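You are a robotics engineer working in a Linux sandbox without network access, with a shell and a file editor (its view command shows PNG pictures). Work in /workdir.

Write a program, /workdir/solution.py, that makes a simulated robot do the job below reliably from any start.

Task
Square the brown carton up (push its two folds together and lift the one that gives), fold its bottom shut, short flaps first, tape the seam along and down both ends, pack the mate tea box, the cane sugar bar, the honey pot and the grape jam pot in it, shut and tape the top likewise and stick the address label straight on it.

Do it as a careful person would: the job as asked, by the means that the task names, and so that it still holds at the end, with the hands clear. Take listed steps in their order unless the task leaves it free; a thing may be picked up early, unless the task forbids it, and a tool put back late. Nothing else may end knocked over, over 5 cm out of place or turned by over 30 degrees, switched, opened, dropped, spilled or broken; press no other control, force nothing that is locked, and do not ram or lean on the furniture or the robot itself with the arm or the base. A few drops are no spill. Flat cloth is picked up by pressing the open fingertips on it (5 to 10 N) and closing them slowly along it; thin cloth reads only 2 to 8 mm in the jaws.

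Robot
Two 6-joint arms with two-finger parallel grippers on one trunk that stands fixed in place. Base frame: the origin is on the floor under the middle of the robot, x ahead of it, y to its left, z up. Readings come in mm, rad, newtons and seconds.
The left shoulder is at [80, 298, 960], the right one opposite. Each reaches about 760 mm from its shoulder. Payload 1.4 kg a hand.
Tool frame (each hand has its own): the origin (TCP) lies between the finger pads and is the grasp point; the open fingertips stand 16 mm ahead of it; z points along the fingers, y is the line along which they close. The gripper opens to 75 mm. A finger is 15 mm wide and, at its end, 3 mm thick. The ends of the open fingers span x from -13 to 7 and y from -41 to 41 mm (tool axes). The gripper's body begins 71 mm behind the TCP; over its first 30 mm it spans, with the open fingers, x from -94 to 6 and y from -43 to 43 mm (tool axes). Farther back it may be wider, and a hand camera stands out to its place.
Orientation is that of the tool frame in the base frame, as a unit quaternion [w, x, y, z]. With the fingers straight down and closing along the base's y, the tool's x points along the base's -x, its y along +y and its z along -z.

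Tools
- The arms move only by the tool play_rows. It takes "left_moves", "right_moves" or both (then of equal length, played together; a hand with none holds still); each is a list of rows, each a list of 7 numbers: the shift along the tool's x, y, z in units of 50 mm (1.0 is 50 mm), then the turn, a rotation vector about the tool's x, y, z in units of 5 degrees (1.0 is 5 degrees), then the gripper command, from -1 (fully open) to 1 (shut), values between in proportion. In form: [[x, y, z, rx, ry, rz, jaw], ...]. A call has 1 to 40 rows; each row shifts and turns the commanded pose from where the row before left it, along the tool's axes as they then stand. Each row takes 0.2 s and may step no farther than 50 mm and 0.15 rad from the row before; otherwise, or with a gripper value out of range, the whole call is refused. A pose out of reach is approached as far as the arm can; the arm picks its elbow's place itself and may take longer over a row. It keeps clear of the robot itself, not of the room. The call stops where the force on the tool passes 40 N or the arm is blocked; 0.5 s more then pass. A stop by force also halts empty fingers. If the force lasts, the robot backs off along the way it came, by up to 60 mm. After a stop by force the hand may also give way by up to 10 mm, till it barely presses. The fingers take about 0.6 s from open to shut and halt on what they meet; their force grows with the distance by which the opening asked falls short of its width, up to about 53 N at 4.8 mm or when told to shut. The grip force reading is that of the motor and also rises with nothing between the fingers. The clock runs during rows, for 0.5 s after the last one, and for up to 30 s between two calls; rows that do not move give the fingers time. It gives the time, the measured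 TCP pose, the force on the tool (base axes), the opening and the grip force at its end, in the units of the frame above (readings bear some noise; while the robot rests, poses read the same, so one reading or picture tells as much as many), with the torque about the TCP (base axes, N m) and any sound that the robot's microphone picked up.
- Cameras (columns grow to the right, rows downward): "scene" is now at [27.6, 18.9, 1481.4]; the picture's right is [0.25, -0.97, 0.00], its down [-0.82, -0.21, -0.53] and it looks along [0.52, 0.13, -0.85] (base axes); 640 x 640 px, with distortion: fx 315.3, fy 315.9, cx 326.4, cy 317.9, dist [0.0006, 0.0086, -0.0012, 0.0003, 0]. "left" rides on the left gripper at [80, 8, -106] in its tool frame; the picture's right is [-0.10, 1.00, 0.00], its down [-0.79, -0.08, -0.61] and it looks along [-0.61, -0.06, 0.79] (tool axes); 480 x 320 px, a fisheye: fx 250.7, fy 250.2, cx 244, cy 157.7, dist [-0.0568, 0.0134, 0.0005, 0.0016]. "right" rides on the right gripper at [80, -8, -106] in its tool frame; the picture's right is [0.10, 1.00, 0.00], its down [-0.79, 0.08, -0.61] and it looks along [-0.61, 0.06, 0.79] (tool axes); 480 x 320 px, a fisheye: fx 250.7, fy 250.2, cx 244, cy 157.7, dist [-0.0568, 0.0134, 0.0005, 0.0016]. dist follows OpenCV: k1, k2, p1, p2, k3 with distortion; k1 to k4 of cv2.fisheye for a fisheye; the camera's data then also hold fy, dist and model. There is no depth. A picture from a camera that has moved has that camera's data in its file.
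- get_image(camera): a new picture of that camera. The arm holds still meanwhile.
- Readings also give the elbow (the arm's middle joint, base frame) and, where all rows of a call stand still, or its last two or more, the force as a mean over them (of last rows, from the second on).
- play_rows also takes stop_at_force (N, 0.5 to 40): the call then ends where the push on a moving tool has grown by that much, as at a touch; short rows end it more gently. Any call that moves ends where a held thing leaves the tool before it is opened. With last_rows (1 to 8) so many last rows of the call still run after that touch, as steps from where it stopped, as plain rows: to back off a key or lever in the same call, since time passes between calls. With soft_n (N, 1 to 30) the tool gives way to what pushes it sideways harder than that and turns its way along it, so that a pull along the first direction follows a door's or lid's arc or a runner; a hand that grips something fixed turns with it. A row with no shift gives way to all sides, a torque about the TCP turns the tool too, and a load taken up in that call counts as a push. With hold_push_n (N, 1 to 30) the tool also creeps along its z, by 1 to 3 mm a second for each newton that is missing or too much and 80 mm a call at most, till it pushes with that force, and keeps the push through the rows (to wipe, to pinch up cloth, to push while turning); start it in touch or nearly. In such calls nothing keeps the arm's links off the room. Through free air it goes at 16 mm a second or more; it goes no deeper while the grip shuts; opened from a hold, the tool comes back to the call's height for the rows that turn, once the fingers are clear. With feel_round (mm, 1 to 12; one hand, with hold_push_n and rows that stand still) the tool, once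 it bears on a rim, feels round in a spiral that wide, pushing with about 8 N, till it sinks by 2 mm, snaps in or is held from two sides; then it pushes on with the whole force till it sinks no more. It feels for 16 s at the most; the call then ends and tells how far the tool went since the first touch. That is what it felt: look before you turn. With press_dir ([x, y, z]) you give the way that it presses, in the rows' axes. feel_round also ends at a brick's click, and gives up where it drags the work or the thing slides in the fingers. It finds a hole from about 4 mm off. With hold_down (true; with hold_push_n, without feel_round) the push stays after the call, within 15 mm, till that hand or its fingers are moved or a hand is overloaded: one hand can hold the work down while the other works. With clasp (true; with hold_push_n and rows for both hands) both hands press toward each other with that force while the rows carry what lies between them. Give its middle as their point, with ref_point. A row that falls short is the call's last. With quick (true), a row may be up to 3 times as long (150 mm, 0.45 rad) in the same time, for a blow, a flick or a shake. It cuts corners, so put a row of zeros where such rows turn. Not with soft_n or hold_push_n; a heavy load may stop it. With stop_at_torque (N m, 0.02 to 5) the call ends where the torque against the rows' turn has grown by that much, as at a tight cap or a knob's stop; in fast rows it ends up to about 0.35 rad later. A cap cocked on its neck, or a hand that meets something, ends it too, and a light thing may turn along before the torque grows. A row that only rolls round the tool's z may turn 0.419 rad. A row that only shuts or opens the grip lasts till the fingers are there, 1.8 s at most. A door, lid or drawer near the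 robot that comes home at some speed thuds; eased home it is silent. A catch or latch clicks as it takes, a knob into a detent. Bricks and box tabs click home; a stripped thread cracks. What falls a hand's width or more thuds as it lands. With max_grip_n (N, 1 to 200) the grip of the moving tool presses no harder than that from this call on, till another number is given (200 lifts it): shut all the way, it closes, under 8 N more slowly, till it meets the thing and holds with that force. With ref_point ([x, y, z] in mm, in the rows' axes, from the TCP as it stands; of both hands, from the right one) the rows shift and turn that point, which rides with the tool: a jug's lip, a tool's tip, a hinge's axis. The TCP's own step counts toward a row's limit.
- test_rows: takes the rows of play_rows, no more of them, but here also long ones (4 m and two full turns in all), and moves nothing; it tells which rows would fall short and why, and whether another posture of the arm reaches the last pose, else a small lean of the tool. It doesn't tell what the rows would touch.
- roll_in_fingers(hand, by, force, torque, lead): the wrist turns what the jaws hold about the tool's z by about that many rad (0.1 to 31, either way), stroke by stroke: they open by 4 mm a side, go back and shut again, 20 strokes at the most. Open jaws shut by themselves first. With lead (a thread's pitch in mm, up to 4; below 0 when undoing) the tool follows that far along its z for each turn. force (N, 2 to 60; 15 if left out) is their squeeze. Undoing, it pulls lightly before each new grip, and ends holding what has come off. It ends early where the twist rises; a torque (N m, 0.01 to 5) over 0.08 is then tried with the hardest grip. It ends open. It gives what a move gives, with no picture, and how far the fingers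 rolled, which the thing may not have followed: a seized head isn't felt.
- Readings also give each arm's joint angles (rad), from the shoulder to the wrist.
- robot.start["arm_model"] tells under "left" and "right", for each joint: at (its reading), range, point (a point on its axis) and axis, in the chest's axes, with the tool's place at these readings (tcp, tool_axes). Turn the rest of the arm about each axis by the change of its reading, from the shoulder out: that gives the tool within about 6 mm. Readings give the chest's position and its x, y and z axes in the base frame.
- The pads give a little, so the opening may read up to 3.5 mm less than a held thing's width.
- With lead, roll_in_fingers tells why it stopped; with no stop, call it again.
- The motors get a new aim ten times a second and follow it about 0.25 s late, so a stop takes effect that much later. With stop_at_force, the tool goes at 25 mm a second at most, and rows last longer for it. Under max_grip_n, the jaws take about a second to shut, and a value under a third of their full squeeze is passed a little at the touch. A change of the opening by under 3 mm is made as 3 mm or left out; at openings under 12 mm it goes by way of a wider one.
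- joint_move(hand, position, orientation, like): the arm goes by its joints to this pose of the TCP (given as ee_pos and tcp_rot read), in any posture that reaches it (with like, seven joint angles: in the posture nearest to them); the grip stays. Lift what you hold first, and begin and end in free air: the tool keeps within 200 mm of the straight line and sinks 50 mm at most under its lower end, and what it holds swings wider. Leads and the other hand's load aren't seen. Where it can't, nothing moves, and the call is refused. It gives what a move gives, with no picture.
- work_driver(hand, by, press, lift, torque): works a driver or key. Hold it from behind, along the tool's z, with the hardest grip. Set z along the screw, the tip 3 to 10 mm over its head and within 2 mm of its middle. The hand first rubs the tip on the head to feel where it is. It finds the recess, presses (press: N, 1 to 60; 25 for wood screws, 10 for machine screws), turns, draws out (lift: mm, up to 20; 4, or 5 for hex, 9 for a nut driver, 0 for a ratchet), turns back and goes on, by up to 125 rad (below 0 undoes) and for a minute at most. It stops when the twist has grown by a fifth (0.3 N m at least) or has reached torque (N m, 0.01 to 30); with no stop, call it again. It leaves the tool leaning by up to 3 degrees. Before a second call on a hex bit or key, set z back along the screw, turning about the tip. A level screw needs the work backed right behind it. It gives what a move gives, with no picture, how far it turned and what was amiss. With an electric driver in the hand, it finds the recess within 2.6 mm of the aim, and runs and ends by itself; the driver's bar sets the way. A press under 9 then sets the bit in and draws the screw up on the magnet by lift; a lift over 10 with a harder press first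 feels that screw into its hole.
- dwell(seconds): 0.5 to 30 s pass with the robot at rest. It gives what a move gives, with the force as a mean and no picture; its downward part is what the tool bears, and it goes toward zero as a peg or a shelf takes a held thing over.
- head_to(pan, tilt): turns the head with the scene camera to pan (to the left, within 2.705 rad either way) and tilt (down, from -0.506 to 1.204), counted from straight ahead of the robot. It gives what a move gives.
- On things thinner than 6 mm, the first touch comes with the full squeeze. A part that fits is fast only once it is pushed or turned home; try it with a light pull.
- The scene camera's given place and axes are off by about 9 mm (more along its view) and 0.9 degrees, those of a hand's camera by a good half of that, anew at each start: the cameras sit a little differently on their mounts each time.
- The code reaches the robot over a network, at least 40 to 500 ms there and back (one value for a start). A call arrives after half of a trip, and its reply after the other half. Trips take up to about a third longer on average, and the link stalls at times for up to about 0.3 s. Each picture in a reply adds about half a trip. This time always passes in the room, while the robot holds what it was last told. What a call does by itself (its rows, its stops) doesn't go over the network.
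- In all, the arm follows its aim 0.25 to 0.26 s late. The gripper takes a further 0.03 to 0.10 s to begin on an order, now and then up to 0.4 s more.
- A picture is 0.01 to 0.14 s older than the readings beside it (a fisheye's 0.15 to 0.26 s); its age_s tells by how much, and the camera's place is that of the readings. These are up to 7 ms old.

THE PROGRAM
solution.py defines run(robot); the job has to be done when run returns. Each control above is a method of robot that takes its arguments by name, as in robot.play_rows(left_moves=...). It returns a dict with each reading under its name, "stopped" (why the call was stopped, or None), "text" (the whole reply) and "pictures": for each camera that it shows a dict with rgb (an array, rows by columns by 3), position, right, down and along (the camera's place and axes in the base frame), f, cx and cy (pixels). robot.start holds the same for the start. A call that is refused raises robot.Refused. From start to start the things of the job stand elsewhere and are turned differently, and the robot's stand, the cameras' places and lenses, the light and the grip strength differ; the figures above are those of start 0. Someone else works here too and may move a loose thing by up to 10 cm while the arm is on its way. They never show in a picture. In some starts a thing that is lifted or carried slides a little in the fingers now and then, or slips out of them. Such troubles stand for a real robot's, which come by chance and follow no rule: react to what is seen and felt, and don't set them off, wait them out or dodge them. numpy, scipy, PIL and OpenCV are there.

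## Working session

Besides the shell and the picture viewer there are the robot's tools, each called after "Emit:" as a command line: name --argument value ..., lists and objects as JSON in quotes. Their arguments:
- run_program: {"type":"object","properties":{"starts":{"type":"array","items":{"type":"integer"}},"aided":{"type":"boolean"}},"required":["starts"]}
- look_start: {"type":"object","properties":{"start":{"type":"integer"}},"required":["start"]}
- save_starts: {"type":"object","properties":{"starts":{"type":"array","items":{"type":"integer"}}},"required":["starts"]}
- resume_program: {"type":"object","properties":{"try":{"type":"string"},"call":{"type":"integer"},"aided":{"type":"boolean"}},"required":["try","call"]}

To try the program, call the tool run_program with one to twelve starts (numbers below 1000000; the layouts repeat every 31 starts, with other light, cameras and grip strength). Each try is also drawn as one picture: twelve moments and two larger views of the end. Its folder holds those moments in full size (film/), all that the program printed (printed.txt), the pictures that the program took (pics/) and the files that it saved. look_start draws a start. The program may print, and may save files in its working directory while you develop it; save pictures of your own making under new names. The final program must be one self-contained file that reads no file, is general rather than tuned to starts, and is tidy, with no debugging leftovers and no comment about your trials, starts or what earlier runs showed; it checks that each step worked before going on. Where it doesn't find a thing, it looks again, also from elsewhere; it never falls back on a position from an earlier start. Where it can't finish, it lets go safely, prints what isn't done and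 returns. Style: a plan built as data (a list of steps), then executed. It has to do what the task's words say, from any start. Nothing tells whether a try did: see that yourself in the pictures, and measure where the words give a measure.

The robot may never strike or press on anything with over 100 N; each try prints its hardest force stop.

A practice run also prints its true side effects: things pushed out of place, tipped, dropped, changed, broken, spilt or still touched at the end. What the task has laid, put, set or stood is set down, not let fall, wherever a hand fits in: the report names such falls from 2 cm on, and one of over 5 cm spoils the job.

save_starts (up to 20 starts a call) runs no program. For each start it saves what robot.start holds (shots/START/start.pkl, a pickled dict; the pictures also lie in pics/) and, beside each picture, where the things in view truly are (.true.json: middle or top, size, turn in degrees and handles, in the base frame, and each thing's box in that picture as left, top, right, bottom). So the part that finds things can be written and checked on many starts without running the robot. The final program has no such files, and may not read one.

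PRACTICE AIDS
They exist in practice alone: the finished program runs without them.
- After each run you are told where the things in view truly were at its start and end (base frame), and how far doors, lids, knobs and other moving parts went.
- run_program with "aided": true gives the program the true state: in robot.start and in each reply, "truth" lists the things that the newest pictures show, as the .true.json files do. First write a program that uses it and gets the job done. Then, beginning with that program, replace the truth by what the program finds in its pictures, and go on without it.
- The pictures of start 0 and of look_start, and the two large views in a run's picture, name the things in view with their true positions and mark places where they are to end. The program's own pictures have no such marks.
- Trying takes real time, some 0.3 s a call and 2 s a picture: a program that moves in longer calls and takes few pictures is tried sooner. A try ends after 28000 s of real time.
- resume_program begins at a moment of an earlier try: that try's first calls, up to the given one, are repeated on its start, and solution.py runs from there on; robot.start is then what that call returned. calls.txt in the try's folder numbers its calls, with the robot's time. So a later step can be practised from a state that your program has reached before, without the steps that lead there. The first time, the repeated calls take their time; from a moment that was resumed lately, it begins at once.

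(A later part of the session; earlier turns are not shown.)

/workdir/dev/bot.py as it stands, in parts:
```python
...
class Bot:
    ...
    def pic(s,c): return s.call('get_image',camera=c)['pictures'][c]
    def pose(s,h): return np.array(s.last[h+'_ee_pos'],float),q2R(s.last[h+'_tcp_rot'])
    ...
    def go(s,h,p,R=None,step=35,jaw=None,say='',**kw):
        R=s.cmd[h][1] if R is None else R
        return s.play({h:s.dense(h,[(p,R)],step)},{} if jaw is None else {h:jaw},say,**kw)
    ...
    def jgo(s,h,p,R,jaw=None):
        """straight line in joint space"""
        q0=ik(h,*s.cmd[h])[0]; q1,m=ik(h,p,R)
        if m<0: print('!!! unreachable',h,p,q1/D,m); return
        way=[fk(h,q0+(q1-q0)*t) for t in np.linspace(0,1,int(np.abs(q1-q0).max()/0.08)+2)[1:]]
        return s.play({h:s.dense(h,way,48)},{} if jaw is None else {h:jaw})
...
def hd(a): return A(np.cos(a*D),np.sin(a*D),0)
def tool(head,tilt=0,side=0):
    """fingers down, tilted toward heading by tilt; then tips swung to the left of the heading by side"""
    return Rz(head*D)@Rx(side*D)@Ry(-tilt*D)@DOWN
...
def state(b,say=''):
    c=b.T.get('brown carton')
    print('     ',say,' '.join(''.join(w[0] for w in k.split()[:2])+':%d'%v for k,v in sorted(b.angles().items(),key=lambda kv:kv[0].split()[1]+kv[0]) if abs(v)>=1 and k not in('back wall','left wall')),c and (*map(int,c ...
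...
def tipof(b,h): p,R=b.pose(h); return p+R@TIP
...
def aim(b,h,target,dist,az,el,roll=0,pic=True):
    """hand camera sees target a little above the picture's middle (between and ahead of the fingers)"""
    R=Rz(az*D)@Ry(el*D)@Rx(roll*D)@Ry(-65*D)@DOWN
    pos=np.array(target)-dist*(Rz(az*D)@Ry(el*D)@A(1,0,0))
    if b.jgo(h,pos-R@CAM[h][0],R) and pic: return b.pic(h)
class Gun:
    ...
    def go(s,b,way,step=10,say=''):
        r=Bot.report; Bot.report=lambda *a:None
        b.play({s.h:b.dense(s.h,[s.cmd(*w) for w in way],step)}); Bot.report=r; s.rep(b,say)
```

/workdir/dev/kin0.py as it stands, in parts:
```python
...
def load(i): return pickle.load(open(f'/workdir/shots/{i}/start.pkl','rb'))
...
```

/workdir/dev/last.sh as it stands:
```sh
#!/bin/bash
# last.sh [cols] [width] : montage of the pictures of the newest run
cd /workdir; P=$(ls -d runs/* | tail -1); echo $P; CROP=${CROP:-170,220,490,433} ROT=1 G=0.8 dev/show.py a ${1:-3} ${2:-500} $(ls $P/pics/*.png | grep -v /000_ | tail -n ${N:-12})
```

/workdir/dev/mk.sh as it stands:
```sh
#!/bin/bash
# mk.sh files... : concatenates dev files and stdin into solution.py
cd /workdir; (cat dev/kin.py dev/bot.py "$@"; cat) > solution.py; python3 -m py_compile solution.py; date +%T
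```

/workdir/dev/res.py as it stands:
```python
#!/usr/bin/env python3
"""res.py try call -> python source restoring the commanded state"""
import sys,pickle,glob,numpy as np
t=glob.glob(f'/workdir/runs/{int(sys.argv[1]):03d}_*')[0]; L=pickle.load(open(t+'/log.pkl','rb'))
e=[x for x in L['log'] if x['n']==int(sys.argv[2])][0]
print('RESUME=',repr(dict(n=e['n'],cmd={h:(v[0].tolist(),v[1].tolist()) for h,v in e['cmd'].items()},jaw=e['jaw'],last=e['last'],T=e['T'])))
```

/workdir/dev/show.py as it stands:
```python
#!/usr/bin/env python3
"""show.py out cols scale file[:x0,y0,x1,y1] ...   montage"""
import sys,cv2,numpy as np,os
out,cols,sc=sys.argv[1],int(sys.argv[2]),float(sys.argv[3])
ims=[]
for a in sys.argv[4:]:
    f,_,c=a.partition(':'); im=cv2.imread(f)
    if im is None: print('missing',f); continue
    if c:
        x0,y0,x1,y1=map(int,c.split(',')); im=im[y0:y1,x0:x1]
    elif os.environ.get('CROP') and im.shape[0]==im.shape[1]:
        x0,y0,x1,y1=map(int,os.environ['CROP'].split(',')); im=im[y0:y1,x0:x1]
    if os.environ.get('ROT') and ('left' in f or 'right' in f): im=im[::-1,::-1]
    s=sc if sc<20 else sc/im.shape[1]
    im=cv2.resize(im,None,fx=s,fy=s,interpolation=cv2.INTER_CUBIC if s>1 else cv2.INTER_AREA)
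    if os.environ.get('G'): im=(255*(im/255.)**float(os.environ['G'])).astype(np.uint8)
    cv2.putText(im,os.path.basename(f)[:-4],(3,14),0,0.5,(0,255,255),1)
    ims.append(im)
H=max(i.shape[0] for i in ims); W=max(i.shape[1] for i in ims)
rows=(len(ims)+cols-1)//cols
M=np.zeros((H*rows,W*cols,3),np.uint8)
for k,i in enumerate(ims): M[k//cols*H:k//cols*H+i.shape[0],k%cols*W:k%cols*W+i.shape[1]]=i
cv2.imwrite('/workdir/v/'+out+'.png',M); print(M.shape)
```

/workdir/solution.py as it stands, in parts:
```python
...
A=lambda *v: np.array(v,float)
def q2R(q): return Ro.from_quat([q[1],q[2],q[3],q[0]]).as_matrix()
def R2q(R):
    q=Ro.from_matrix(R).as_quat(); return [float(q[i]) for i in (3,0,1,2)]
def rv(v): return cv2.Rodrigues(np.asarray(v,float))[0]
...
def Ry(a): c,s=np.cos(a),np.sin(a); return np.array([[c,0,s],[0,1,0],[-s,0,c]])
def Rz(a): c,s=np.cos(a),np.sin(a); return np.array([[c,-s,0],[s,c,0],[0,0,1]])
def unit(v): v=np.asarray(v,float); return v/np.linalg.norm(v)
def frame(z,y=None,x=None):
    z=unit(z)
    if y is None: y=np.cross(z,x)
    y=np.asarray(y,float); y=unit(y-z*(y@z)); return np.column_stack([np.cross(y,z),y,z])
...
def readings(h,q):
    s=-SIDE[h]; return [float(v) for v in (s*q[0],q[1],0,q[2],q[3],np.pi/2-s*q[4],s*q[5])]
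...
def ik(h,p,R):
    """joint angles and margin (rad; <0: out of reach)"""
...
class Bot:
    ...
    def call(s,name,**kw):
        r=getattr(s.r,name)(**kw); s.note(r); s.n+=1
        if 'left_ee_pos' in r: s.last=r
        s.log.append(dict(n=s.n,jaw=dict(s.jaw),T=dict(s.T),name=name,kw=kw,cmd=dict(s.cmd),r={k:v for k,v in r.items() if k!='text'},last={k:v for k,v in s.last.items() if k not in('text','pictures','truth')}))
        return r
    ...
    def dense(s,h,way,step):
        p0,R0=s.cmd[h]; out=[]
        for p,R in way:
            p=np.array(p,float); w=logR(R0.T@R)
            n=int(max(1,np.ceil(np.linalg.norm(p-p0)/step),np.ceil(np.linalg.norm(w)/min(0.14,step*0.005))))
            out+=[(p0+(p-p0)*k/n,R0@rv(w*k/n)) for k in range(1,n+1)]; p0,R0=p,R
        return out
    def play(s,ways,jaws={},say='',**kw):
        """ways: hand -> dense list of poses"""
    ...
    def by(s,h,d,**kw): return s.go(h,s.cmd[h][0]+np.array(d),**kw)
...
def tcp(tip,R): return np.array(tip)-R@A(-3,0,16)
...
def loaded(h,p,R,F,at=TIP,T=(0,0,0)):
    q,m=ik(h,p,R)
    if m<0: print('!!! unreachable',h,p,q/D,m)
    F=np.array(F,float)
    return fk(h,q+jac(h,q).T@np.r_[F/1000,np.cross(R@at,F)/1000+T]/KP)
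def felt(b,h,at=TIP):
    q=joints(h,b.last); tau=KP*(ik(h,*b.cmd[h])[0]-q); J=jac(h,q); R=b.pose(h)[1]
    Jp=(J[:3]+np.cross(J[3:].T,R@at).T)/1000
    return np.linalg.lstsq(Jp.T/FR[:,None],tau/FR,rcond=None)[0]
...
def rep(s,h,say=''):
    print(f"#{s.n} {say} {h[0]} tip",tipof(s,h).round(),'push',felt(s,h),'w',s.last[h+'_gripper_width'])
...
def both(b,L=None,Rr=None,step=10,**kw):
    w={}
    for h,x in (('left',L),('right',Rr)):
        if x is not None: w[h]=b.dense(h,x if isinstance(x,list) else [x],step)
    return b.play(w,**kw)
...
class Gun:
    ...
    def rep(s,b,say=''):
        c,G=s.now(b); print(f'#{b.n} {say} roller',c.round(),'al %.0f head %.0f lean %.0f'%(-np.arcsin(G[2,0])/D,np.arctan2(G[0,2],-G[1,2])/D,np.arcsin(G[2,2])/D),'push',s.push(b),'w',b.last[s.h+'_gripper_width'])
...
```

Emit:
resume_program --try "019_start5" --call 16 --aided true

```text
start 5: the program ran to its end; ended at 105 s after 34 calls; force stops 0; side effects: none; picture: runs/020_start5/film.png
truly, at the start (base frame, mm): brown carton middle [423.0, -1.0, 742.0], turned -76.0 degrees; mate tea box middle [645.0, 262.0, 761.0], turned -159.0 degrees; brown carton inside top [380.0, -11.0, 818.0], turned -76.0 degrees; cane sugar bar middle [397.0, 318.0, 758.0], turned 39.0 degrees; honey pot middle [362.0, -393.0, 763.0], turned 47.0 degrees; grape jam pot middle [581.0, -316.0, 763.0], turned 133.0 degrees; address label middle [689.0, 104.0, 815.0], turned -81.0 degrees; red tape gun middle [504.0, -516.0, 769.0], turned 2.0 degrees; brown carton right bottom flap middle [385.0, -201.0, 744.0], turned to -0.0 degrees (shut 90.0, open 0.0); brown carton back bottom flap middle [373.0, -167.0, 751.0], turned to 0.0 degrees (shut 90.0, open 0.0);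 brown carton right wall middle [468.0, -180.0, 744.0], turned to 2.0 degrees (shut 90.0, open 0.0)
truly, at the end (base frame, mm): brown carton middle [397.0, 58.0, 742.0], turned -73.0 degrees; mate tea box middle [645.0, 262.0, 761.0], turned -159.0 degrees; brown carton inside top [354.0, 45.0, 819.0], turned -73.0 degrees; cane sugar bar middle [397.0, 318.0, 758.0], turned 39.0 degrees; honey pot middle [362.0, -393.0, 763.0], turned 47.0 degrees; grape jam pot middle [581.0, -316.0, 763.0], turned 133.0 degrees; address label middle [689.0, 104.0, 815.0], turned -81.0 degrees; brown carton back wall middle [428.0, -46.0, 849.0], turned to 136.3 degrees (shut 90.0, open 0.0); brown carton back bottom flap middle [343.0, -72.0, 849.0], turned to 0.0 degrees (shut 90.0, open 0.0); brown carton back top flap middle [513.0, -20.0, 849.0], turned to 0.0 degrees (shut 90.0, open 0.0); brown carton right wall middle [445.0, -101.0, 794.0], turned to 43.7 degrees (shut 90.0, open 0.0); red tape gun middle [504.0, -516.0, 769.0], turned 2.0 degrees; brown carton right bottom flap middle [364.0, -125.0, 794.0], turned to 0.1 degrees (shut 90.0, open 0.0); brown carton right top flap middle [526.0, -75.0, 794.0], turned to 0.1 degrees (shut 90.0, open 0.0); brown carton left wall middle [380.0, 112.0, 797.0], turned to 43.7 degrees (shut 90.0, open 0.0); brown carton left bottom flap middle [299.0, 87.0, 797.0], turned to 0.2 degrees (shut 90.0, open 0.0)
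truly, parts that move: brown carton right bottom flap turns from 90 (shut) to 0 (open) degrees: -0 at the start, -0 to 0.1 on the way, 0.1 at the end; brown carton back bottom flap turns from 90 (shut) to 0 (open) degrees: 0 at the start, 0 to 0 on the way, 0 at the end; brown carton right wall turns from 90 (shut) to 0 (open) degrees: 2 at the start, 2 to 98.2 on the way, 43.7 at the end; brown carton left wall turns from 90 (shut) to 0 (open) degrees: 2 at the start, 2 to 98.2 on the way, 43.7 at the end; brown carton left bottom flap turns from 90 (shut) to 0 (open) degrees: 0 at the start, 0 to 0.2 on the way, 0.2 at the end; brown carton left top flap turns from 90 (shut) to 0 (open) degrees: 0 at the start, 0 to 0.2 on the way, 0.2 at the end; brown carton front bottom flap turns from 90 (shut) to 0 (open) degrees: 0 at the start, -0.1 to 0 on the way, -0.1 at the end; brown carton front top flap turns from 90 (shut) to 0 (open) degrees: 0 at the start, 0 to 0 on the way, 0 at the end
! unreachable left [ 445.2 -134.7  989.3] [-51.7  54.5  28.2  60.5  16.8 -21.1] -0.018892009255591802
!!! unreachable left 0 7 [ 430.3 -145.2  937.5] [-53.5  63.4  20.6  65.8  17.  -22.5] -0.05083857892078754
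#32  l tip [ 449. -138.  964.] push [ 0.3 -0.3 -0.1] w 0.0
       rw:43 (397, 58, 742, -73, 0)
!!! unreachable left 4 5 [ 437.9 -133.  1014.5] [-52.2  58.8  13.8  70.7  17.1 -21.5] -0.09490090369959148
#33  l tip [ 448. -138. 1000.] push [-1.   1.   0.6] w 0.0
       rw:43 (397, 58, 742, -73, 0)
#34  l tip [400.  54. 969.] push [-1.9  0.7  2.7] w 0.0
#35  l tip [398.  54. 943.] push [-0.4 -0.1  0.2] w 0.0
#36  l tip [379.  68. 913.] push [-1.3  0.4  1.8] w 0.0
       rw:43 (397, 58, 742, -73, 0)
#37  l tip [403.  -4. 960.] push [-1.   0.6  1.8] w 0.0
      66 rw:43 (397, 58, 742, -73, 0)
#38  l tip [428. -86. 974.] push [-1.2  1.1  1.4] w 0.0
      89 rw:43 (397, 58, 742, -73, 0)
!!! unreachable left [ 452.7 -169.3 1006.6] [-53.3  61.5  13.8  68.3  17.8 -22.4] -0.38723476495189857
!!! unreachable left 7 8 [ 424.6 -136.   958. ] [-53.3  63.6  15.   71.7  16.8 -22.4] -0.05970673762564843
#39  l tip [ 433. -138.  940.] push [-3.7  3.5  1.7] w 0.0
      111 rw:43 (397, 58, 742, -73, 0)
!!! unreachable left 0 8 [ 425.1 -131.2  964.3] [-53.   57.6  25.5  66.6  16.7 -22.1] -0.03302894658545938
#40  l tip [ 437. -101.  986.] push [-1.5  0.9  1.9] w 0.0
       rw:43 (397, 58, 742, -73, 0)
#41  l tip [ 436. -101. 1013.] push [-1.6  1.3  2.4] w 0.0
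       rw:43 (397, 58, 742, -73, 0)
#42  l tip [400.  52. 969.] push [-1.8  0.5  2.5] w 0.0
#43  l tip [400.  54. 943.] push [-0.6 -0.1  0.6] w 0.0
#44  l tip [381.  67. 914.] push [-1.1  0.3  1.1] w 0.0
       rw:43 (397, 58, 742, -73, 0)
#45  l tip [406. -10. 962.] push [-1.2  0.8  1.7] w 0.0
      68 rw:43 (397, 58, 742, -73, 0)
#46  l tip [434. -98. 973.] push [-1.4  1.1  1.5] w 0.0
      92 rw:43 (397, 58, 742, -73, 0)
!!! unreachable left [ 458.7 -186.3  998.7] [-53.9  63.1  13.8  66.9  18.1 -22.9] -0.5048617344165052
!!! unreachable left 8 9 [ 424.1 -143.5  945.1] [-53.9  65.1  15.   70.3  17.1 -22.9] -0.05970218916260251
#47  l tip [ 434. -144.  926.] push [-3.8  3.8  2. ] w 0.0
      116 rw:43 (397, 58, 742, -73, 0)
!!! unreachable left 0 10 [ 424.7 -138.9  951.4] [-53.5  59.6  24.6  65.7  17.  -22.6] -0.03695185328754292
#48  l tip [ 439. -101.  985.] push [-1.8  1.   2.1] w 0.0
       rw:43 (397, 58, 742, -73, 0)
#49  l tip [ 438. -100. 1015.] push [-1.8  1.2  1.6] w 0.0
       rw:43 (397, 58, 742, -73, 0)
```

```bash
cd /workdir; head -16 runs/020_start5/printed.txt | cut -c1-150
```

```text
       rw:98 (437, -72, 853, 107, 98)
#18  r tip [ 481. -206.  747.] push [-0.2 -0.1 -0.2] w 0.0
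       rw:98 (437, -72, 853, 107, 98)
#19  l tip [445. -88. 970.] push [-0.3  0.1  0.1] w 0.0
       rw:98 (437, -72, 853, 107, 98)
#20  l tip [445. -86. 979.] push [-1.   1.1  0.8] w 0.0
       rw:94 (437, -72, 862, 107, 98)
#21  l tip [ 445.  -85. 1013.] push [-0.8  0.7  0.8] w 0.0
       rw:79 (437, -74, 895, 107, 96)
       rw:79 (437, -74, 895, 107, 96)
#23  r tip [ 493. -244.  768.] push [-0.2 -0.1 -0.2] w 0.0
#24  r tip [ 512. -295.  846.] push [-0.2 -0.4  0.7] w 0.0
       rw:79 (437, -74, 896, 107, 96)
#26  l tip [ 444.  -94. 1011.] push [ 0.2 -0.1 -0.1] w 0.0
#27  l tip [443. -94. 975.] push [ 0.2 -0.2  0.5] w 0.0
#28  l tip [429. -81. 945.] push [ 0.3 -0.4 -0.6] w 0.0
```

```bash
cd /workdir; dev/mk.sh dev/_r.py <<'EOF'
def main(b):
    u=hd(-74); b.pic('left'); b.pic('scene'); state(b)
    b.go('right',*b.pose('right')); R=tool(16,30,20); b.go('right',b.pose('right')[0]+u*40+Z*20); b.go('right',b.pose('right')[0]+u*50+Z*80,R)
    b.jgo('right',(250,-200,930),tool(40,60))
    t=tipof(b,'left'); aim(b,'right',t,210,28,12)
    p,R=b.pose('left')
    b.go('left',p,R,step=5); 
    b.go('left',p+Z*25,R,step=5); state(b); b.pic('right'); b.pic('left')
EOF
```

```text
05:13:46
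```

Emit:
resume_program --try "019_start5" --call 16 --aided true

```text
start 5: the program ran to its end; ended at 54 s after 12 calls; force stops 0; side effects: farm carton is still touched; farm carton left is still touched; picture: runs/021_start5/film.png
truly, at the start (base frame, mm): brown carton middle [423.0, -1.0, 742.0], turned -76.0 degrees; mate tea box middle [645.0, 262.0, 761.0], turned -159.0 degrees; brown carton inside top [380.0, -11.0, 818.0], turned -76.0 degrees; cane sugar bar middle [397.0, 318.0, 758.0], turned 39.0 degrees; honey pot middle [362.0, -393.0, 763.0], turned 47.0 degrees; grape jam pot middle [581.0, -316.0, 763.0], turned 133.0 degrees; address label middle [689.0, 104.0, 815.0], turned -81.0 degrees; red tape gun middle [504.0, -516.0, 769.0], turned 2.0 degrees; brown carton right bottom flap middle [385.0, -201.0, 744.0], turned to -0.0 degrees (shut 90.0, open 0.0); brown carton back bottom flap middle [373.0, -167.0, 751.0], turned to 0.0 degrees (shut 90.0, open 0.0); brown carton right wall middle [468.0, -180.0, 744.0], turned to 2.0 degrees (shut 90.0, open 0.0)
truly, at the end (base frame, mm): brown carton middle [448.0, -72.0, 871.0], turned 76.0 degrees; mate tea box middle [645.0, 262.0, 761.0], turned -159.0 degrees; cane sugar bar middle [397.0, 318.0, 758.0], turned 39.0 degrees; honey pot middle [362.0, -393.0, 763.0], turned 47.0 degrees; grape jam pot middle [581.0, -316.0, 763.0], turned 133.0 degrees; address label middle [689.0, 104.0, 815.0], turned -81.0 degrees; brown carton left bottom flap middle [345.0, -141.0, 973.0], turned to -0.3 degrees (shut 90.0, open 0.0); brown carton left wall middle [427.0, -161.0, 972.0], turned to 90.8 degrees (shut 90.0, open 0.0); brown carton left top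 flap middle [510.0, -181.0, 972.0], turned to 0.0 degrees (shut 90.0, open 0.0); brown carton front bottom flap middle [362.0, -51.0, 871.0], turned to 0.0 degrees (shut 90.0, open 0.0); brown carton front top flap middle [535.0, -93.0, 871.0], turned to 0.0 degrees (shut 90.0, open 0.0); brown carton back bottom flap middle [327.0, -199.0, 852.0], turned to 1.0 degrees (shut 90.0, open 0.0); brown carton back wall middle [413.0, -221.0, 852.0], turned to 89.2 degrees (shut 90.0, open 0.0); brown carton back top flap middle [499.0, -241.0, 852.0], turned to 0.0 degrees (shut 90.0, open 0.0); brown carton right wall middle [434.0, -132.0, 751.0], turned to 90.8 degrees (shut 90.0, open 0.0); brown carton right bottom flap middle [352.0, -112.0, 751.0], turned to 0.2 degrees (shut 90.0, open 0.0)
truly, parts that move: brown carton right bottom flap turns from 90 (shut) to 0 (open) degrees: -0 at the start, -0 to 0.2 on the way, 0.2 at the end; brown carton back bottom flap turns from 90 (shut) to 0 (open) degrees: 0 at the start, 0 to 1 on the way, 1 at the end; brown carton right wall turns from 90 (shut) to 0 (open) degrees: 2 at the start, 2 to 99.6 on the way, 90.8 at the end; brown carton left wall turns from 90 (shut) to 0 (open) degrees: 97.7 at the start, 90.8 to 99.6 on the way, 90.8 at the end; brown carton back wall turns from 90 (shut) to 0 (open) degrees: 82.3 at the start, 80.4 to 89.2 on the way, 89.2 at the end; brown carton left bottom flap turns from 90 (shut) to 0 (open) degrees: 0 at the start, -0.3 to 0 on the way, -0.3 at the end; brown carton left top flap turns from 90 (shut) to 0 (open) degrees: 0 at the start, 0 to 0 on the way, 0 at the end; brown carton right top flap turns from 90 (shut) to 0 (open) degrees: 0.2 at the start, 0.2 to 0.2 on the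 way, 0.2 at the end
       rw:98 (437, -72, 853, 107, 98)
#19  r tip [ 481. -208.  746.] push [-0.1  0.4 -0.7] w 0.0
#20  r tip [ 492. -246.  768.] push [-0.3  0.1 -0.4] w 0.0
#21  r tip [ 511. -297.  847.] push [-0.1 -0.5  0.3] w 0.0
#22  r tip [ 262. -189.  926.] push [ 0.1  0.2 -0.1] w 0.0
#23  r tip [ 388. -107. 1001.] push [ 0.3  0.3 -0.1] w 0.0
#25  l tip [449. -86. 970.] push [-0.3  0.   0.2] w 0.0
#26  l tip [448. -85. 988.] push [-1.4  1.4  1.2] w 0.0
       bb:1 rw:90 (448, -72, 871, 76, 98)
```

```bash
cd /workdir; CROP=200,220,440,380 dev/last.sh 2 720
```

```text
runs/021_start5
(1440, 1440, 3)
```

View /workdir/v/a.png

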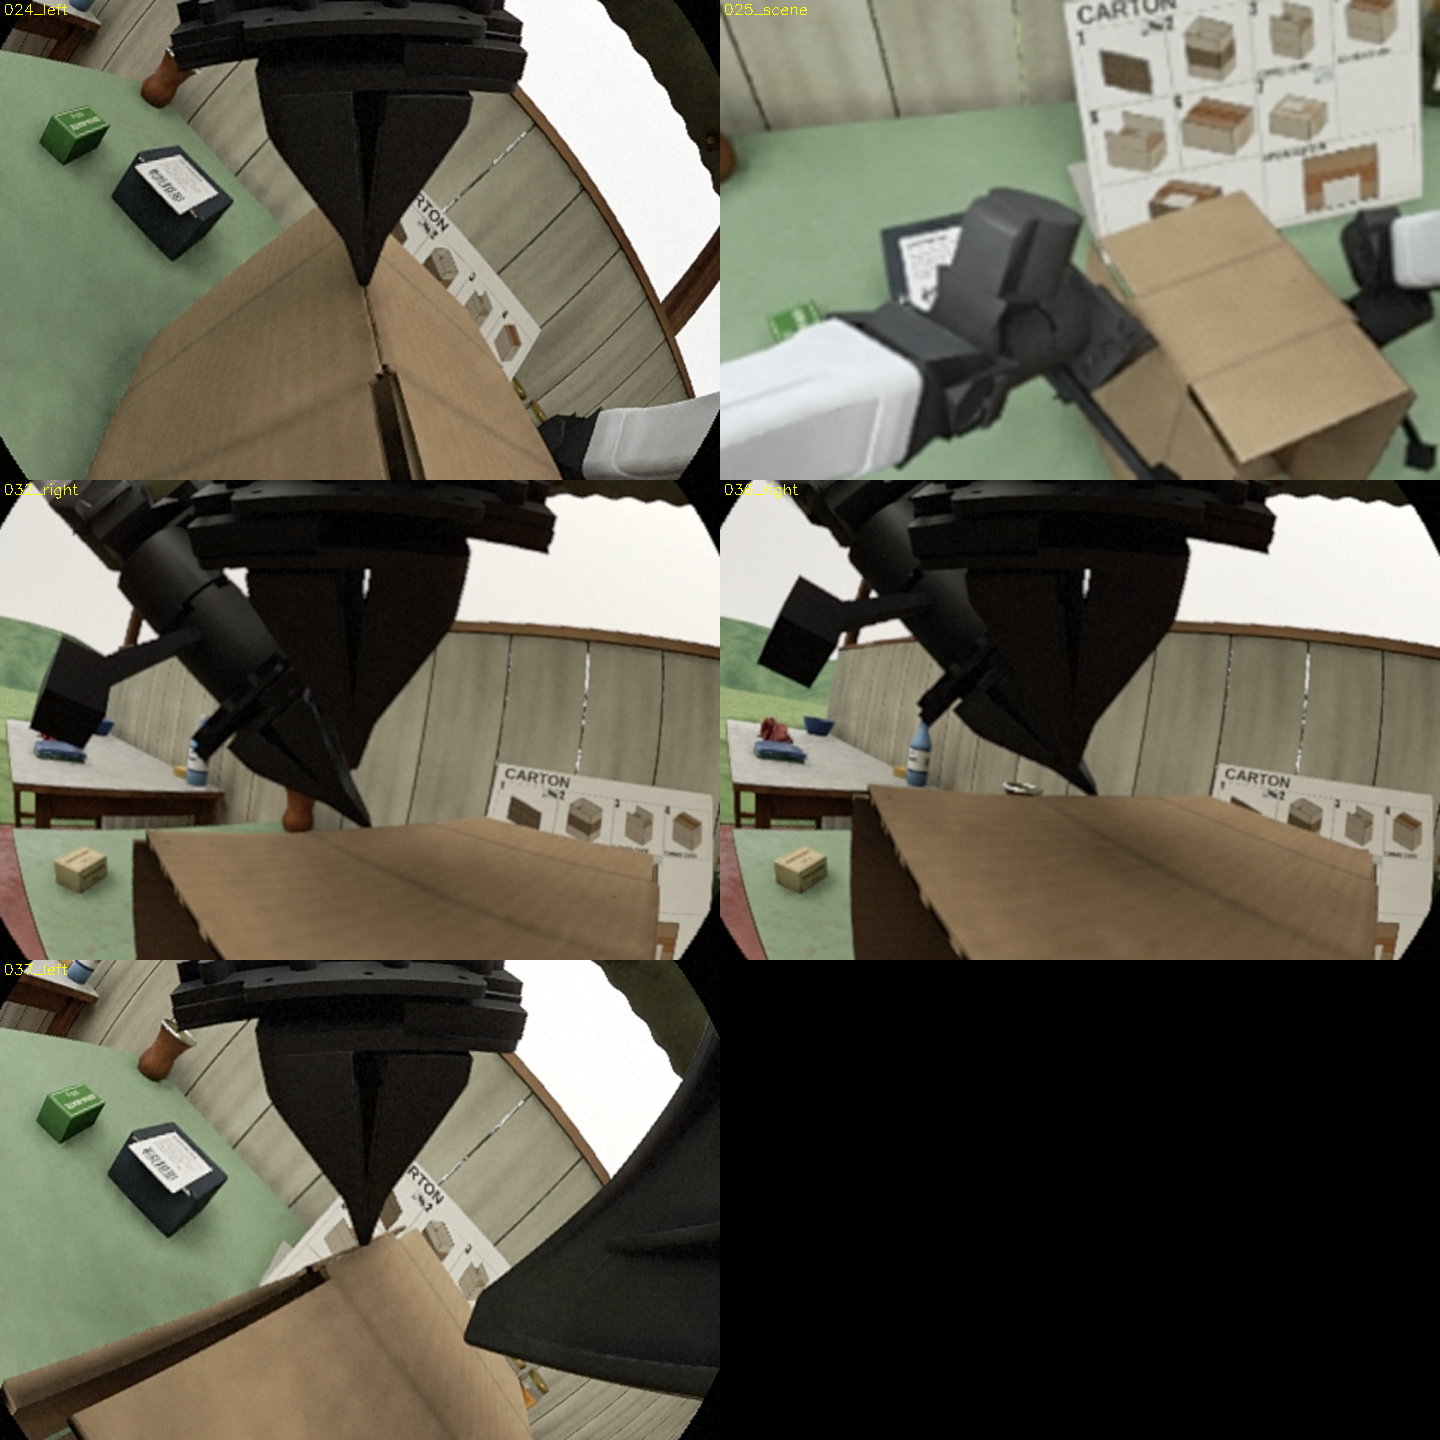

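```bash
cd /workdir; cat > dev/fake.py <<'EOF'
#!/usr/bin/env python3
"""kinematic dry run of solution.py: prints only unreachable poses"""
import sys,pickle,io,contextlib,os
G={}; exec(open('/workdir/solution.py').read(),G); globals().update({k:G[k] for k in 'np rv q2R R2q ik fk readings D'.split()})
class Fake:
    def __init__(s):
        s.start=pickle.load(open('/workdir/shots/%s/start.pkl'%(sys.argv[1] if len(sys.argv)>1 else 5),'rb')); s.r=dict(s.start)
        s.P={h:(np.array(s.r[h+'_ee_pos']),q2R(s.r[h+'_tcp_rot'])) for h in('left','right')}
        if 'RESUME' in G: s.P={h:(np.array(v[0]),np.array(v[1])) for h,v in G['RESUME']['cmd'].items()}; s.r.update(G['RESUME']['last'])
        s.r['stopped']=None; s.r['truth']=[]
    def play_rows(s,**kw):
        for h in s.P:
            for r in kw.get(h+'_moves',[]):
                p,R=s.P[h]; s.P[h]=(p+R@np.array(r[:3])*50,R@rv(np.array(r[3:6])*5*D))
            p,R=s.P[h]; s.r[h+'_ee_pos']=p; s.r[h+'_tcp_rot']=R2q(R); s.r[h+'_joint angles']=readings(h,ik(h,p,R)[0])
        return dict(s.r)
    def get_image(s,camera): return dict(pictures={camera:None},stopped=None)
    def __getattr__(s,n): return lambda **k: dict(s.r)
os.chdir('/tmp'); o=io.StringIO()
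try:
    with contextlib.redirect_stdout(o): G['run'](Fake())
finally:
    L=o.getvalue().splitlines(); bad=0
    for i,l in enumerate(L):
        if '!!!' in l:
            bad+=1
            if bad<12: print(l[:150],'|',next((m[:12] for m in L[i:] if m.startswith('#')),''))
    print('dry run:',bad,'unreachable')
EOF
chmod +x dev/fake.py
cat > dev/ex1.py <<'EOF'
def wallR(n,e,s):
    """tool pointing along n, y along e, swung by s"""
    return frame(n,y=e)@Ry(s*D)
def unload(b,*hs): b.play({h:b.dense(h,[b.pose(h)],8) for h in hs})
def touch(b,h,d,far=40,f=2.5,step=8):
    for k in range(int(far/step)):
        r=Bot.report; Bot.report=lambda *a:None
        b.by(h,unit(d)*step,step=4); Bot.report=r
        if felt(b,h)@unit(d)>f: break
    rep(b,h,'touch')
EOF
dev/res.py 19 16 > dev/_r.py; dev/mk.sh dev/_r.py dev/ex1.py <<'EOF'
def main(b):
    u=hd(-73); v=hd(17); b.pic('scene'); state(b)
    unload(b,'right'); R=tool(17,35,20); b.go('right',b.pose('right')[0]+u*40+Z*20); b.go('right',b.pose('right')[0]+u*70+Z*80,R)
    b.by('right',Z*150)
    a=tipof(b,'left'); th=98
    R=tool(25,40,25); t=a+u*55
    b.go('right',tcp(t+Z*20,R),R); touch(b,'right',-Z,48); t=tipof(b,'right')
    b.go('right',*loaded('right',tcp(t,R),R,-Z*5),step=6); state(b)
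    unload(b,'left'); b.by('left',-b.pose('left')[1][:,2]*50,step=8); state(b)
    P=lambda x:t+220*(-u*(np.cos(x*D)-np.cos(th*D))+Z*(np.sin(x*D)-np.sin(th*D)))
    for x,f in ((104,5),(110,5),(100,4),(90,3)):
        b.go('right',*loaded('right',tcp(P(x),R),R,-Z*f),step=8); state(b,x)
    unload(b,'right'); state(b); b.by('right',Z*30,step=8); state(b); b.call('dwell',seconds=10); b.pic('scene'); state(b)
EOF
dev/fake.py
```

```text
05:15:51
dry run: 0 unreachable
```

Emit:
resume_program --try "019_start5" --call 16 --aided true

```text
start 5: the program ran to its end; ended at 77 s after 22 calls; force stops 0; side effects: farm carton left is still touched; farm carton does not stay where it was left; picture: runs/022_start5/film.png
truly, at the start (base frame, mm): brown carton middle [423.0, -1.0, 742.0], turned -76.0 degrees; mate tea box middle [645.0, 262.0, 761.0], turned -159.0 degrees; brown carton inside top [380.0, -11.0, 818.0], turned -76.0 degrees; cane sugar bar middle [397.0, 318.0, 758.0], turned 39.0 degrees; honey pot middle [362.0, -393.0, 763.0], turned 47.0 degrees; grape jam pot middle [581.0, -316.0, 763.0], turned 133.0 degrees; address label middle [689.0, 104.0, 815.0], turned -81.0 degrees; red tape gun middle [504.0, -516.0, 769.0], turned 2.0 degrees; brown carton right bottom flap middle [385.0, -201.0, 744.0], turned to -0.0 degrees (shut 90.0, open 0.0); brown carton back bottom flap middle [373.0, -167.0, 751.0], turned to 0.0 degrees (shut 90.0, open 0.0); brown carton right wall middle [468.0, -180.0, 744.0], turned to 2.0 degrees (shut 90.0, open 0.0)
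truly, at the end (base frame, mm): brown carton middle [441.0, -84.0, 874.0], turned 107.0 degrees; mate tea box middle [645.0, 262.0, 761.0], turned -159.0 degrees; cane sugar bar middle [397.0, 318.0, 758.0], turned 39.0 degrees; honey pot middle [362.0, -393.0, 763.0], turned 47.0 degrees; address label middle [689.0, 104.0, 815.0], turned -81.0 degrees; brown carton left wall middle [470.0, -182.0, 971.0], turned to 94.5 degrees (shut 90.0, open 0.0); brown carton left bottom flap middle [389.0, -206.0, 971.0], turned to 0.0 degrees (shut 90.0, open 0.0); brown carton left top flap middle [552.0, -157.0, 971.0], turned to 0.0 degrees (shut 90.0, open 0.0); brown carton front bottom flap middle [356.0, -110.0, 874.0], turned to 0.0 degrees (shut 90.0, open 0.0); brown carton front top flap middle [526.0, -59.0, 874.0], turned to 0.0 degrees (shut 90.0, open 0.0); brown carton back wall middle [485.0, -229.0, 850.0], turned to 85.5 degrees (shut 90.0, open 0.0); brown carton back bottom flap middle [399.0, -255.0, 850.0], turned to 0.0 degrees (shut 90.0, open 0.0); brown carton back top flap middle [570.0, -204.0, 850.0], turned to 0.0 degrees (shut 90.0, open 0.0); brown carton right wall middle [455.0, -132.0, 754.0], turned to 94.5 degrees (shut 90.0, open 0.0); brown carton right bottom flap middle [374.0, -156.0, 754.0], turned to 0.5 degrees (shut 90.0, open 0.0); label feeder middle [715.0, 108.0, 777.0], turned -81.0 degrees
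truly, parts that move: brown carton right bottom flap turns from 90 (shut) to 0 (open) degrees: -0 at the start, -0 to 0.5 on the way, 0.5 at the end; brown carton back bottom flap turns from 90 (shut) to 0 (open) degrees: 0 at the start, 0 to 0 on the way, 0 at the end; brown carton right wall turns from 90 (shut) to 0 (open) degrees: 2 at the start, 2 to 119.5 on the way, 94.5 at the end; brown carton left wall turns from 90 (shut) to 0 (open) degrees: 97.7 at the start, 94.5 to 119.5 on the way, 94.5 at the end; brown carton back wall turns from 90 (shut) to 0 (open) degrees: 82.3 at the start, 60.5 to 85.5 on the way, 85.5 at the end; brown carton left bottom flap turns from 90 (shut) to 0 (open) degrees: 0 at the start, 0 to 0 on the way, 0 at the end; brown carton left top flap turns from 90 (shut) to 0 (open) degrees: 0 at the start, 0 to 0 on the way, 0 at the end; brown carton right top flap turns from 90 (shut) to 0 (open) degrees: 0.2 at the start, 0.2 to 0.2 on the way, 0.2 at the end
       rw:98 (437, -72, 853, 107, 98)
#18  r tip [ 481. -206.  747.] push [-0.1  0.1 -0.4] w 0.0
#19  r tip [ 494. -244.  769.] push [-0.3  0.2 -0.6] w 0.0
#20  r tip [ 521. -314.  848.] push [-0.3 -0.4  0.6] w 0.0
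#21  r tip [ 521. -315.  996.] push [-0.4 -0.4  0.6] w 0.0
#22  r tip [ 461. -141.  987.] push [-0.1 -0.1 -0.1] w 0.0
#27 touch r tip [ 472. -136.  968.] push [ 0.1  0.9 -3.3] w 0.0
#28  r tip [ 472. -137.  967.] push [-0.6 -0.2 -4.7] w 0.0
       rw:98 (437, -72, 853, 107, 98)
#29  l tip [446. -86. 970.] push [-0.  -0.2 -0.3] w 0.0
#30  l tip [414. -64. 995.] push [-1.2  1.7  1.1] w 0.0
       rw:98 (437, -73, 853, 107, 98)
#31  r tip [ 477. -160.  955.] push [-0.8 -0.4 -3. ] w 0.0
      104 rw:111 (444, -96, 847, 107, 111)
#32  r tip [ 481. -184.  942.] push [-1.2 -0.2 -1.4] w 0.0
      110 rw:119 (447, -109, 841, 106, 120)
#33  r tip [ 472. -150.  957.] push [-0.4  0.6 -2.6] w 0.0
      100 rw:109 (443, -93, 847, 107, 110)
#34  r tip [ 459. -110.  960.] push [-0.2 -0.2 -1. ] w 0.0
      90 rw:105 (441, -85, 850, 107, 105)
#35  r tip [ 459. -109.  961.] push [-0.1 -0.3 -0.1] w 0.0
       rw:104 (441, -84, 850, 107, 105)
#36  r tip [ 459. -109.  986.] push [-0.6 -0.9  0.8] w 0.0
       rw:94 (441, -85, 874, 107, 104)
       rw:94 (441, -84, 874, 107, 104)
```

```bash
cd /workdir; cat >> dev/ex1.py <<'EOF'
def quiet(): Bot.report=lambda *a:None
def loud(): Bot.report=rep
EOF
dev/mk.sh dev/_r.py dev/ex1.py <<'EOF'
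def main(b):
    u=hd(-73); b.pic('scene'); a=tipof(b,'left'); th=98; R=b.pose('left')[1]
    P=lambda x:a+224*(-u*(np.cos(x*D)-np.cos(th*D))+Z*(np.sin(x*D)-np.sin(th*D)))
    quiet()
    for x,dz in ((98,0),(93,0),(88,0),(83,1),(78,2),(73,4),(68,7),(63,12),(58,20)):
        b.go('left',*loaded('left',tcp(P(x)+Z*dz,R),R,Z*.5),step=5); state(b,str((x,tipof(b,'left').round(),felt(b,'left'))))
    b.call('dwell',seconds=10); state(b)
EOF
dev/fake.py
```

```text
05:17:56
dry run: 0 unreachable
```

Emit:
resume_program --try "019_start5" --call 16 --aided true

```text
start 5: the program ran to its end; ended at 63 s after 11 calls; force stops 0; side effects: none; picture: runs/023_start5/film.png
truly, at the start (base frame, mm): brown carton middle [423.0, -1.0, 742.0], turned -76.0 degrees; mate tea box middle [645.0, 262.0, 761.0], turned -159.0 degrees; brown carton inside top [380.0, -11.0, 818.0], turned -76.0 degrees; cane sugar bar middle [397.0, 318.0, 758.0], turned 39.0 degrees; honey pot middle [362.0, -393.0, 763.0], turned 47.0 degrees; grape jam pot middle [581.0, -316.0, 763.0], turned 133.0 degrees; address label middle [689.0, 104.0, 815.0], turned -81.0 degrees; red tape gun middle [504.0, -516.0, 769.0], turned 2.0 degrees; brown carton right bottom flap middle [385.0, -201.0, 744.0], turned to -0.0 degrees (shut 90.0, open 0.0); brown carton back bottom flap middle [373.0, -167.0, 751.0], turned to 0.0 degrees (shut 90.0, open 0.0); brown carton right wall middle [468.0, -180.0, 744.0], turned to 2.0 degrees (shut 90.0, open 0.0)
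truly, at the end (base frame, mm): brown carton middle [396.0, 59.0, 742.0], turned -73.0 degrees; mate tea box middle [645.0, 262.0, 761.0], turned -159.0 degrees; brown carton inside top [353.0, 46.0, 819.0], turned -73.0 degrees; cane sugar bar middle [397.0, 318.0, 758.0], turned 39.0 degrees; honey pot middle [362.0, -393.0, 763.0], turned 47.0 degrees; grape jam pot middle [581.0, -316.0, 763.0], turned 133.0 degrees; address label middle [689.0, 104.0, 815.0], turned -81.0 degrees; brown carton right wall middle [446.0, -103.0, 790.0], turned to 39.7 degrees (shut 90.0, open 0.0); brown carton right bottom flap middle [364.0, -127.0, 790.0], turned to 0.1 degrees (shut 90.0, open 0.0); brown carton right top flap middle [527.0, -77.0, 790.0], turned to 0.2 degrees (shut 90.0, open 0.0); brown carton back wall middle [430.0, -51.0, 842.0], turned to 140.3 degrees (shut 90.0, open 0.0); brown carton left wall middle [380.0, 110.0, 793.0], turned to 39.7 degrees (shut 90.0, open 0.0); brown carton back bottom flap middle [345.0, -77.0, 842.0], turned to 0.0 degrees (shut 90.0, open 0.0); brown carton left bottom flap middle [299.0, 85.0, 793.0], turned to 0.1 degrees (shut 90.0, open 0.0); brown carton back top flap middle [515.0, -25.0, 842.0], turned to 0.0 degrees (shut 90.0, open 0.0); brown carton left top flap middle [461.0, 135.0, 793.0], turned to 0.1 degrees (shut 90.0, open 0.0)
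truly, parts that move: brown carton right bottom flap turns from 90 (shut) to 0 (open) degrees: -0 at the start, -0 to 0.1 on the way, 0.1 at the end; brown carton back bottom flap turns from 90 (shut) to 0 (open) degrees: 0 at the start, 0 to 0 on the way, 0 at the end; brown carton right wall turns from 90 (shut) to 0 (open) degrees: 2 at the start, 2 to 98.1 on the way, 39.7 at the end; brown carton left wall turns from 90 (shut) to 0 (open) degrees: 97.7 at the start, 39.7 to 98.1 on the way, 39.7 at the end; brown carton back wall turns from 90 (shut) to 0 (open) degrees: 82.3 at the start, 81.9 to 140.3 on the way, 140.3 at the end; brown carton left bottom flap turns from 90 (shut) to 0 (open) degrees: 0 at the start, 0 to 0.1 on the way, 0.1 at the end; brown carton left top flap turns from 90 (shut) to 0 (open) degrees: 0 at the start, 0 to 0.1 on the way, 0.1 at the end; brown carton right top flap turns from 90 (shut) to 0 (open) degrees: 0.2 at the start, 0.2 to 0.2 on the way, 0.2 at the end
      (98, array([448., -87., 971.]), array([-0.4,  0.2,  0.4])) rw:98 (437, -73, 854, 107, 99)
      (93, array([441., -71., 974.]), array([-0.9,  0.8,  1. ])) rw:93 (434, -63, 856, 107, 95)
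      (88, array([435., -52., 973.]), array([-0.4,  0.2,  0.6])) rw:89 (430, -53, 855, -73, 90)
      (83, array([429., -33., 971.]), array([-0.8,  0.7,  1.1])) rw:84 (428, -44, 853, -73, 85)
      (78, array([423., -14., 968.]), array([-0.8,  0.8,  1.1])) rw:79 (424, -34, 851, -73, 79)
      (73, array([418.,   4., 966.]), array([-0.9,  1. ,  1.1])) rw:42 (405, 29, 815, -73, 41)
      (68, array([412.,  21., 964.]), array([-0.2,  0.3,  0.5])) rw:39 (396, 59, 742, -73, 0)
      (63, array([407.,  38., 960.]), array([-0.5,  0.7,  0.7])) rw:39 (396, 59, 742, -73, 0)
      (58, array([403.,  54., 958.]), array([-1. ,  1.3,  1.1])) rw:39 (396, 59, 742, -73, 0)
       rw:39 (396, 59, 742, -73, 0)
```

```bash
cd /workdir; tail -4 runs/011_start5/calls.txt; cat >> dev/ex1.py <<'EOF'
def clasp_pose(n,a,s):
    """n inward normal (horizontal); a: roll about the outward->inward axis, 0 = camera below; s swing"""
    return frame(n,x=-Z)@Rz(a*D)@Ry(s*D)
EOF
dev/res.py 11 19 > dev/_r.py; dev/mk.sh dev/_r.py dev/ex1.py <<'EOF'
def main(b):
    yaw=-79; u=hd(yaw); v=hd(yaw+90); P=A(427,-5,819)
    b.by('left',-u*50+Z*30); b.by('right',u*40)
    def poses(P,yaw,a,s,half):
        u=hd(yaw); Rr=clasp_pose(-u,a,-s); Rl=tool(yaw+90,25,-55)
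        return (P-u*half,Rl),(P+u*half,Rr)
    L,R_=poses(P,yaw,0,35,140)
    print(R_[1])
    b.jgo('left',tcp(*L),L[1],jaw=1); b.jgo('right',tcp(*R_),R_[1],jaw=-0.7); b.pic('scene'); state(b)
    L,R_=poses(P,yaw,0,35,103)
    both(b,(tcp(*L),L[1]),(tcp(*R_),R_[1]),step=5); state(b)
    def way(items,f=7):
        Ls,Rs=[],[]
        for P,yaw,a,s in items:
            L,R_=poses(P,yaw,a,s,113); u=hd(yaw)
            Ls.append(loaded('left',tcp(*L),L[1],u*f+Z*.6)); Rs.append(loaded('right',tcp(*R_),R_[1],-u*f+Z*.6))
        b.play({'left':Ls,'right':Rs}); state(b)
    def lerp(x,y,n): return [tuple(p+(q-p)*k/n for p,q in zip(x,y)) for k in range(1,n+1)]
    s0=(P,yaw,0,35); way([s0]*3)
    s1=(P+Z*85,yaw,0,35); way(lerp(s0,s1,8)); b.pic('scene')
    s2=(P+Z*85+A(15,-20,0),-70,45,10); way(lerp(s1,s2,10)); b.pic('scene')
    s3=(P+Z*85+A(25,-30,0),-60,90,-15); way(lerp(s2,s3,10)); b.pic('scene'); b.pic('right')
    s4=(P+Z*45+A(25,-30,0),-60,90,-15); way(lerp(s3,s4,8))
    L,R_=poses(*s4,150); both(b,(tcp(*L),L[1]),(tcp(*R_),R_[1]),step=8); b.pic('scene'); state(b)
EOF
dev/fake.py; python3 - <<'EOF'
exec(open('/workdir/solution.py').read())
for a,s in((0,35),(90,-15),(-90,-15)): R=clasp_pose(A(0,1,0),a,-s); print(a,s,'cam side',R[:,0].round(2).tolist(),'dir',R[:,2].round(2).tolist())
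EOF
```

```text
18 39.2 s dwell
19 39.5 s get_image
20 40.0 s get_image
21 61.0 s dwell
05:19:34
!!! unreachable right [ 455.9 -153.6  807.4] [  -1.6  117.8   25.2 -160.3   53.1  111.3] -1.2635937568714641 | #25  l tip [
!!! unreachable right 71 78 [ 448.4 -121.5  812.8] [   1.8  100.4   63.3 -166.2   60.2   99.1] -1.366265705120526 | #25  l tip [
!!! unreachable right [ 450.7 -127.1  807.4] [   2.   112.7   37.2 -162.6   54.   105.5] -1.303465635059662 | #26  l tip [
!!! unreachable right [ 450.7 -127.1  807.4] [   2.   112.7   37.2 -162.6   54.   105.5] -1.303465635059662 | #26  l tip [
!!! unreachable right [ 450.7 -127.1  807.4] [   2.   112.7   37.2 -162.6   54.   105.5] -1.303465635059662 | #26  l tip [
!!! unreachable right 0 3 [ 443.9 -110.7  801.3] [   4.   112.7   37.2 -163.4   56.2  105.5] -1.316616352202362 | #26  l tip [
!!! unreachable right [ 450.7 -127.1  818. ] [   2.   108.9   43.  -164.6   54.   105.5] -1.3372262983474779 | #27  l tip [
!!! unreachable right [ 450.7 -127.1  828.6] [   2.   105.6   47.7 -165.9   54.   105.5] -1.36111984002892 | #27  l tip [
!!! unreachable right [ 450.7 -127.1  839.2] [   2.   102.6   51.7 -166.9   54.   105.5] -1.3786236119466742 | #27  l tip [
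!!! unreachable right [ 450.7 -127.1  849.9] [   2.    99.8   55.2 -167.7   54.   105.5] -1.3914353879302939 | #27  l tip [
!!! unreachable right [ 450.7 -127.1  860.5] [   2.    97.2   58.4 -168.2   54.   105.5] -1.40053326424962 | #27  l tip [
dry run: 47 unreachable
0 35 cam side [0.0, 0.57, -0.82] dir [0.0, 0.82, 0.57]
90 -15 cam side [-0.97, -0.26, -0.0] dir [-0.26, 0.97, -0.0]
-90 -15 cam side [0.97, -0.26, -0.0] dir [0.26, 0.97, -0.0]
```

```bash
cd /workdir; sed -i 's/clasp_pose(-u,a,-s)/clasp_pose(-u,a,s)/; /print(R_\[1\])/d' solution.py; dev/fake.py
```

```text
!!! unreachable right [ 459.3 -134.   909.3] [   6.6   49.8   61.1   88.3   58.5 -101.8] -0.005918941147438073 | #29  l tip [
!!! unreachable right [ 463.  -135.7  908.6] [   5.9   57.8   49.   100.1   59.8 -105.3] -0.21180099681715148 | #29  l tip [
!!! unreachable right [ 466.7 -137.3  907.8] [   5.2   68.2   32.1  114.2   60.8 -108.5] -0.45852249661926026 | #29  l tip [
!!! unreachable right [ 470.2 -138.9  907.1] [   4.7   79.2   13.8  128.9   61.7 -111.4] -0.715019836388538 | #29  l tip [
!!! unreachable right [ 473.6 -140.5  906.4] [   4.2   81.2   13.8  134.    62.4 -113.9] -0.8034284808934598 | #29  l tip [
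!!! unreachable right [ 476.9 -142.   905.7] [   3.8   83.2   13.8  138.8   62.9 -116. ] -0.8869565240802679 | #29  l tip [
!!! unreachable right [ 480.1 -143.5  905. ] [   3.4   85.    13.8  143.2   63.5 -117.6] -0.9651191182763978 | #29  l tip [
!!! unreachable right [ 483.1 -145.   904.4] [   3.    86.8   13.8  147.4   64.  -118.8] -1.0375760561560334 | #29  l tip [
!!! unreachable right [ 486.1 -146.5  903.9] [   2.6   88.4   13.8  151.2   64.6 -119.5] -1.1040621270205906 | #29  l tip [
!!! unreachable right 9 10 [ 421.7 -131.9  908.4] [   4.6   88.3   13.8  152.7   67.2 -119.4] -1.1293913776642286 | #29  l tip [
!!! unreachable right [ 488.7 -146.9  903.4] [   2.4   89.9   13.8  154.6   65.2 -119.6] -1.1640759222913462 | #31  l tip [
dry run: 31 unreachable
```

```bash
cd /workdir; sed -i 's/s1=(P+Z\*85,yaw,0,35)/s1=(P+Z*85,yaw,0,15)/; s/-70,45,10)/-79,40,-15)/; s/-60,90,-15/-79,90,-22/g' solution.py; dev/fake.py
```

```text
!!! unreachable right [ 451.7 -131.9  905.2] [   2.9   47.9   74.5   85.2   73.  -118.7] -0.01198712197689833 | #27  l tip [
!!! unreachable right 7 8 [ 446.3 -112.6  915. ] [   5.    47.8   74.6   86.3   76.6 -118.7] -0.011987121976897885 | #27  l tip [
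!!! unreachable right [ 453.2 -133.9  904.4] [   2.2   53.9   67.3   97.1   74.7 -125.3] -0.16014991430388448 | #29  l tip [
!!! unreachable right [ 454.6 -135.9  903.5] [   1.5   60.2   60.   109.7   76.1 -132.7] -0.38040168412371744 | #29  l tip [
!!! unreachable right [ 455.9 -137.9  902.7] [   0.9   66.5   53.1  122.9   77.2 -141. ] -0.6102190888086747 | #29  l tip [
!!! unreachable right [ 457.1 -139.9  901.9] [   0.3   72.4   47.2  136.2   78.1 -150.2] -0.8427633808500945 | #29  l tip [
!!! unreachable right [ 458.1 -141.8  901.2] [  -0.3   77.5   43.5  149.    78.7 -160. ] -1.0655214191421403 | #29  l tip [
!!! unreachable right [ 459.  -143.8  900.5] [  -0.8   80.8   43.4  160.4   79.1 -170.3] -1.263889636577198 | #29  l tip [
!!! unreachable right [ 459.9 -145.7  899.9] [ -1.3  82.2  47.1 170.   79.1 179.2] -1.4325036525893615 | #29  l tip [
!!! unreachable right [ 460.6 -147.5  899.4] [ -1.8  82.2  53.4 178.4  79.  168.9] -1.5778397809492575 | #29  l tip [
!!! unreachable right [ 461.3 -149.4  898.9] [ -2.2  81.3  60.9 185.8  78.6 159.1] -1.7083441059667395 | #29  l tip [
dry run: 24 unreachable
```

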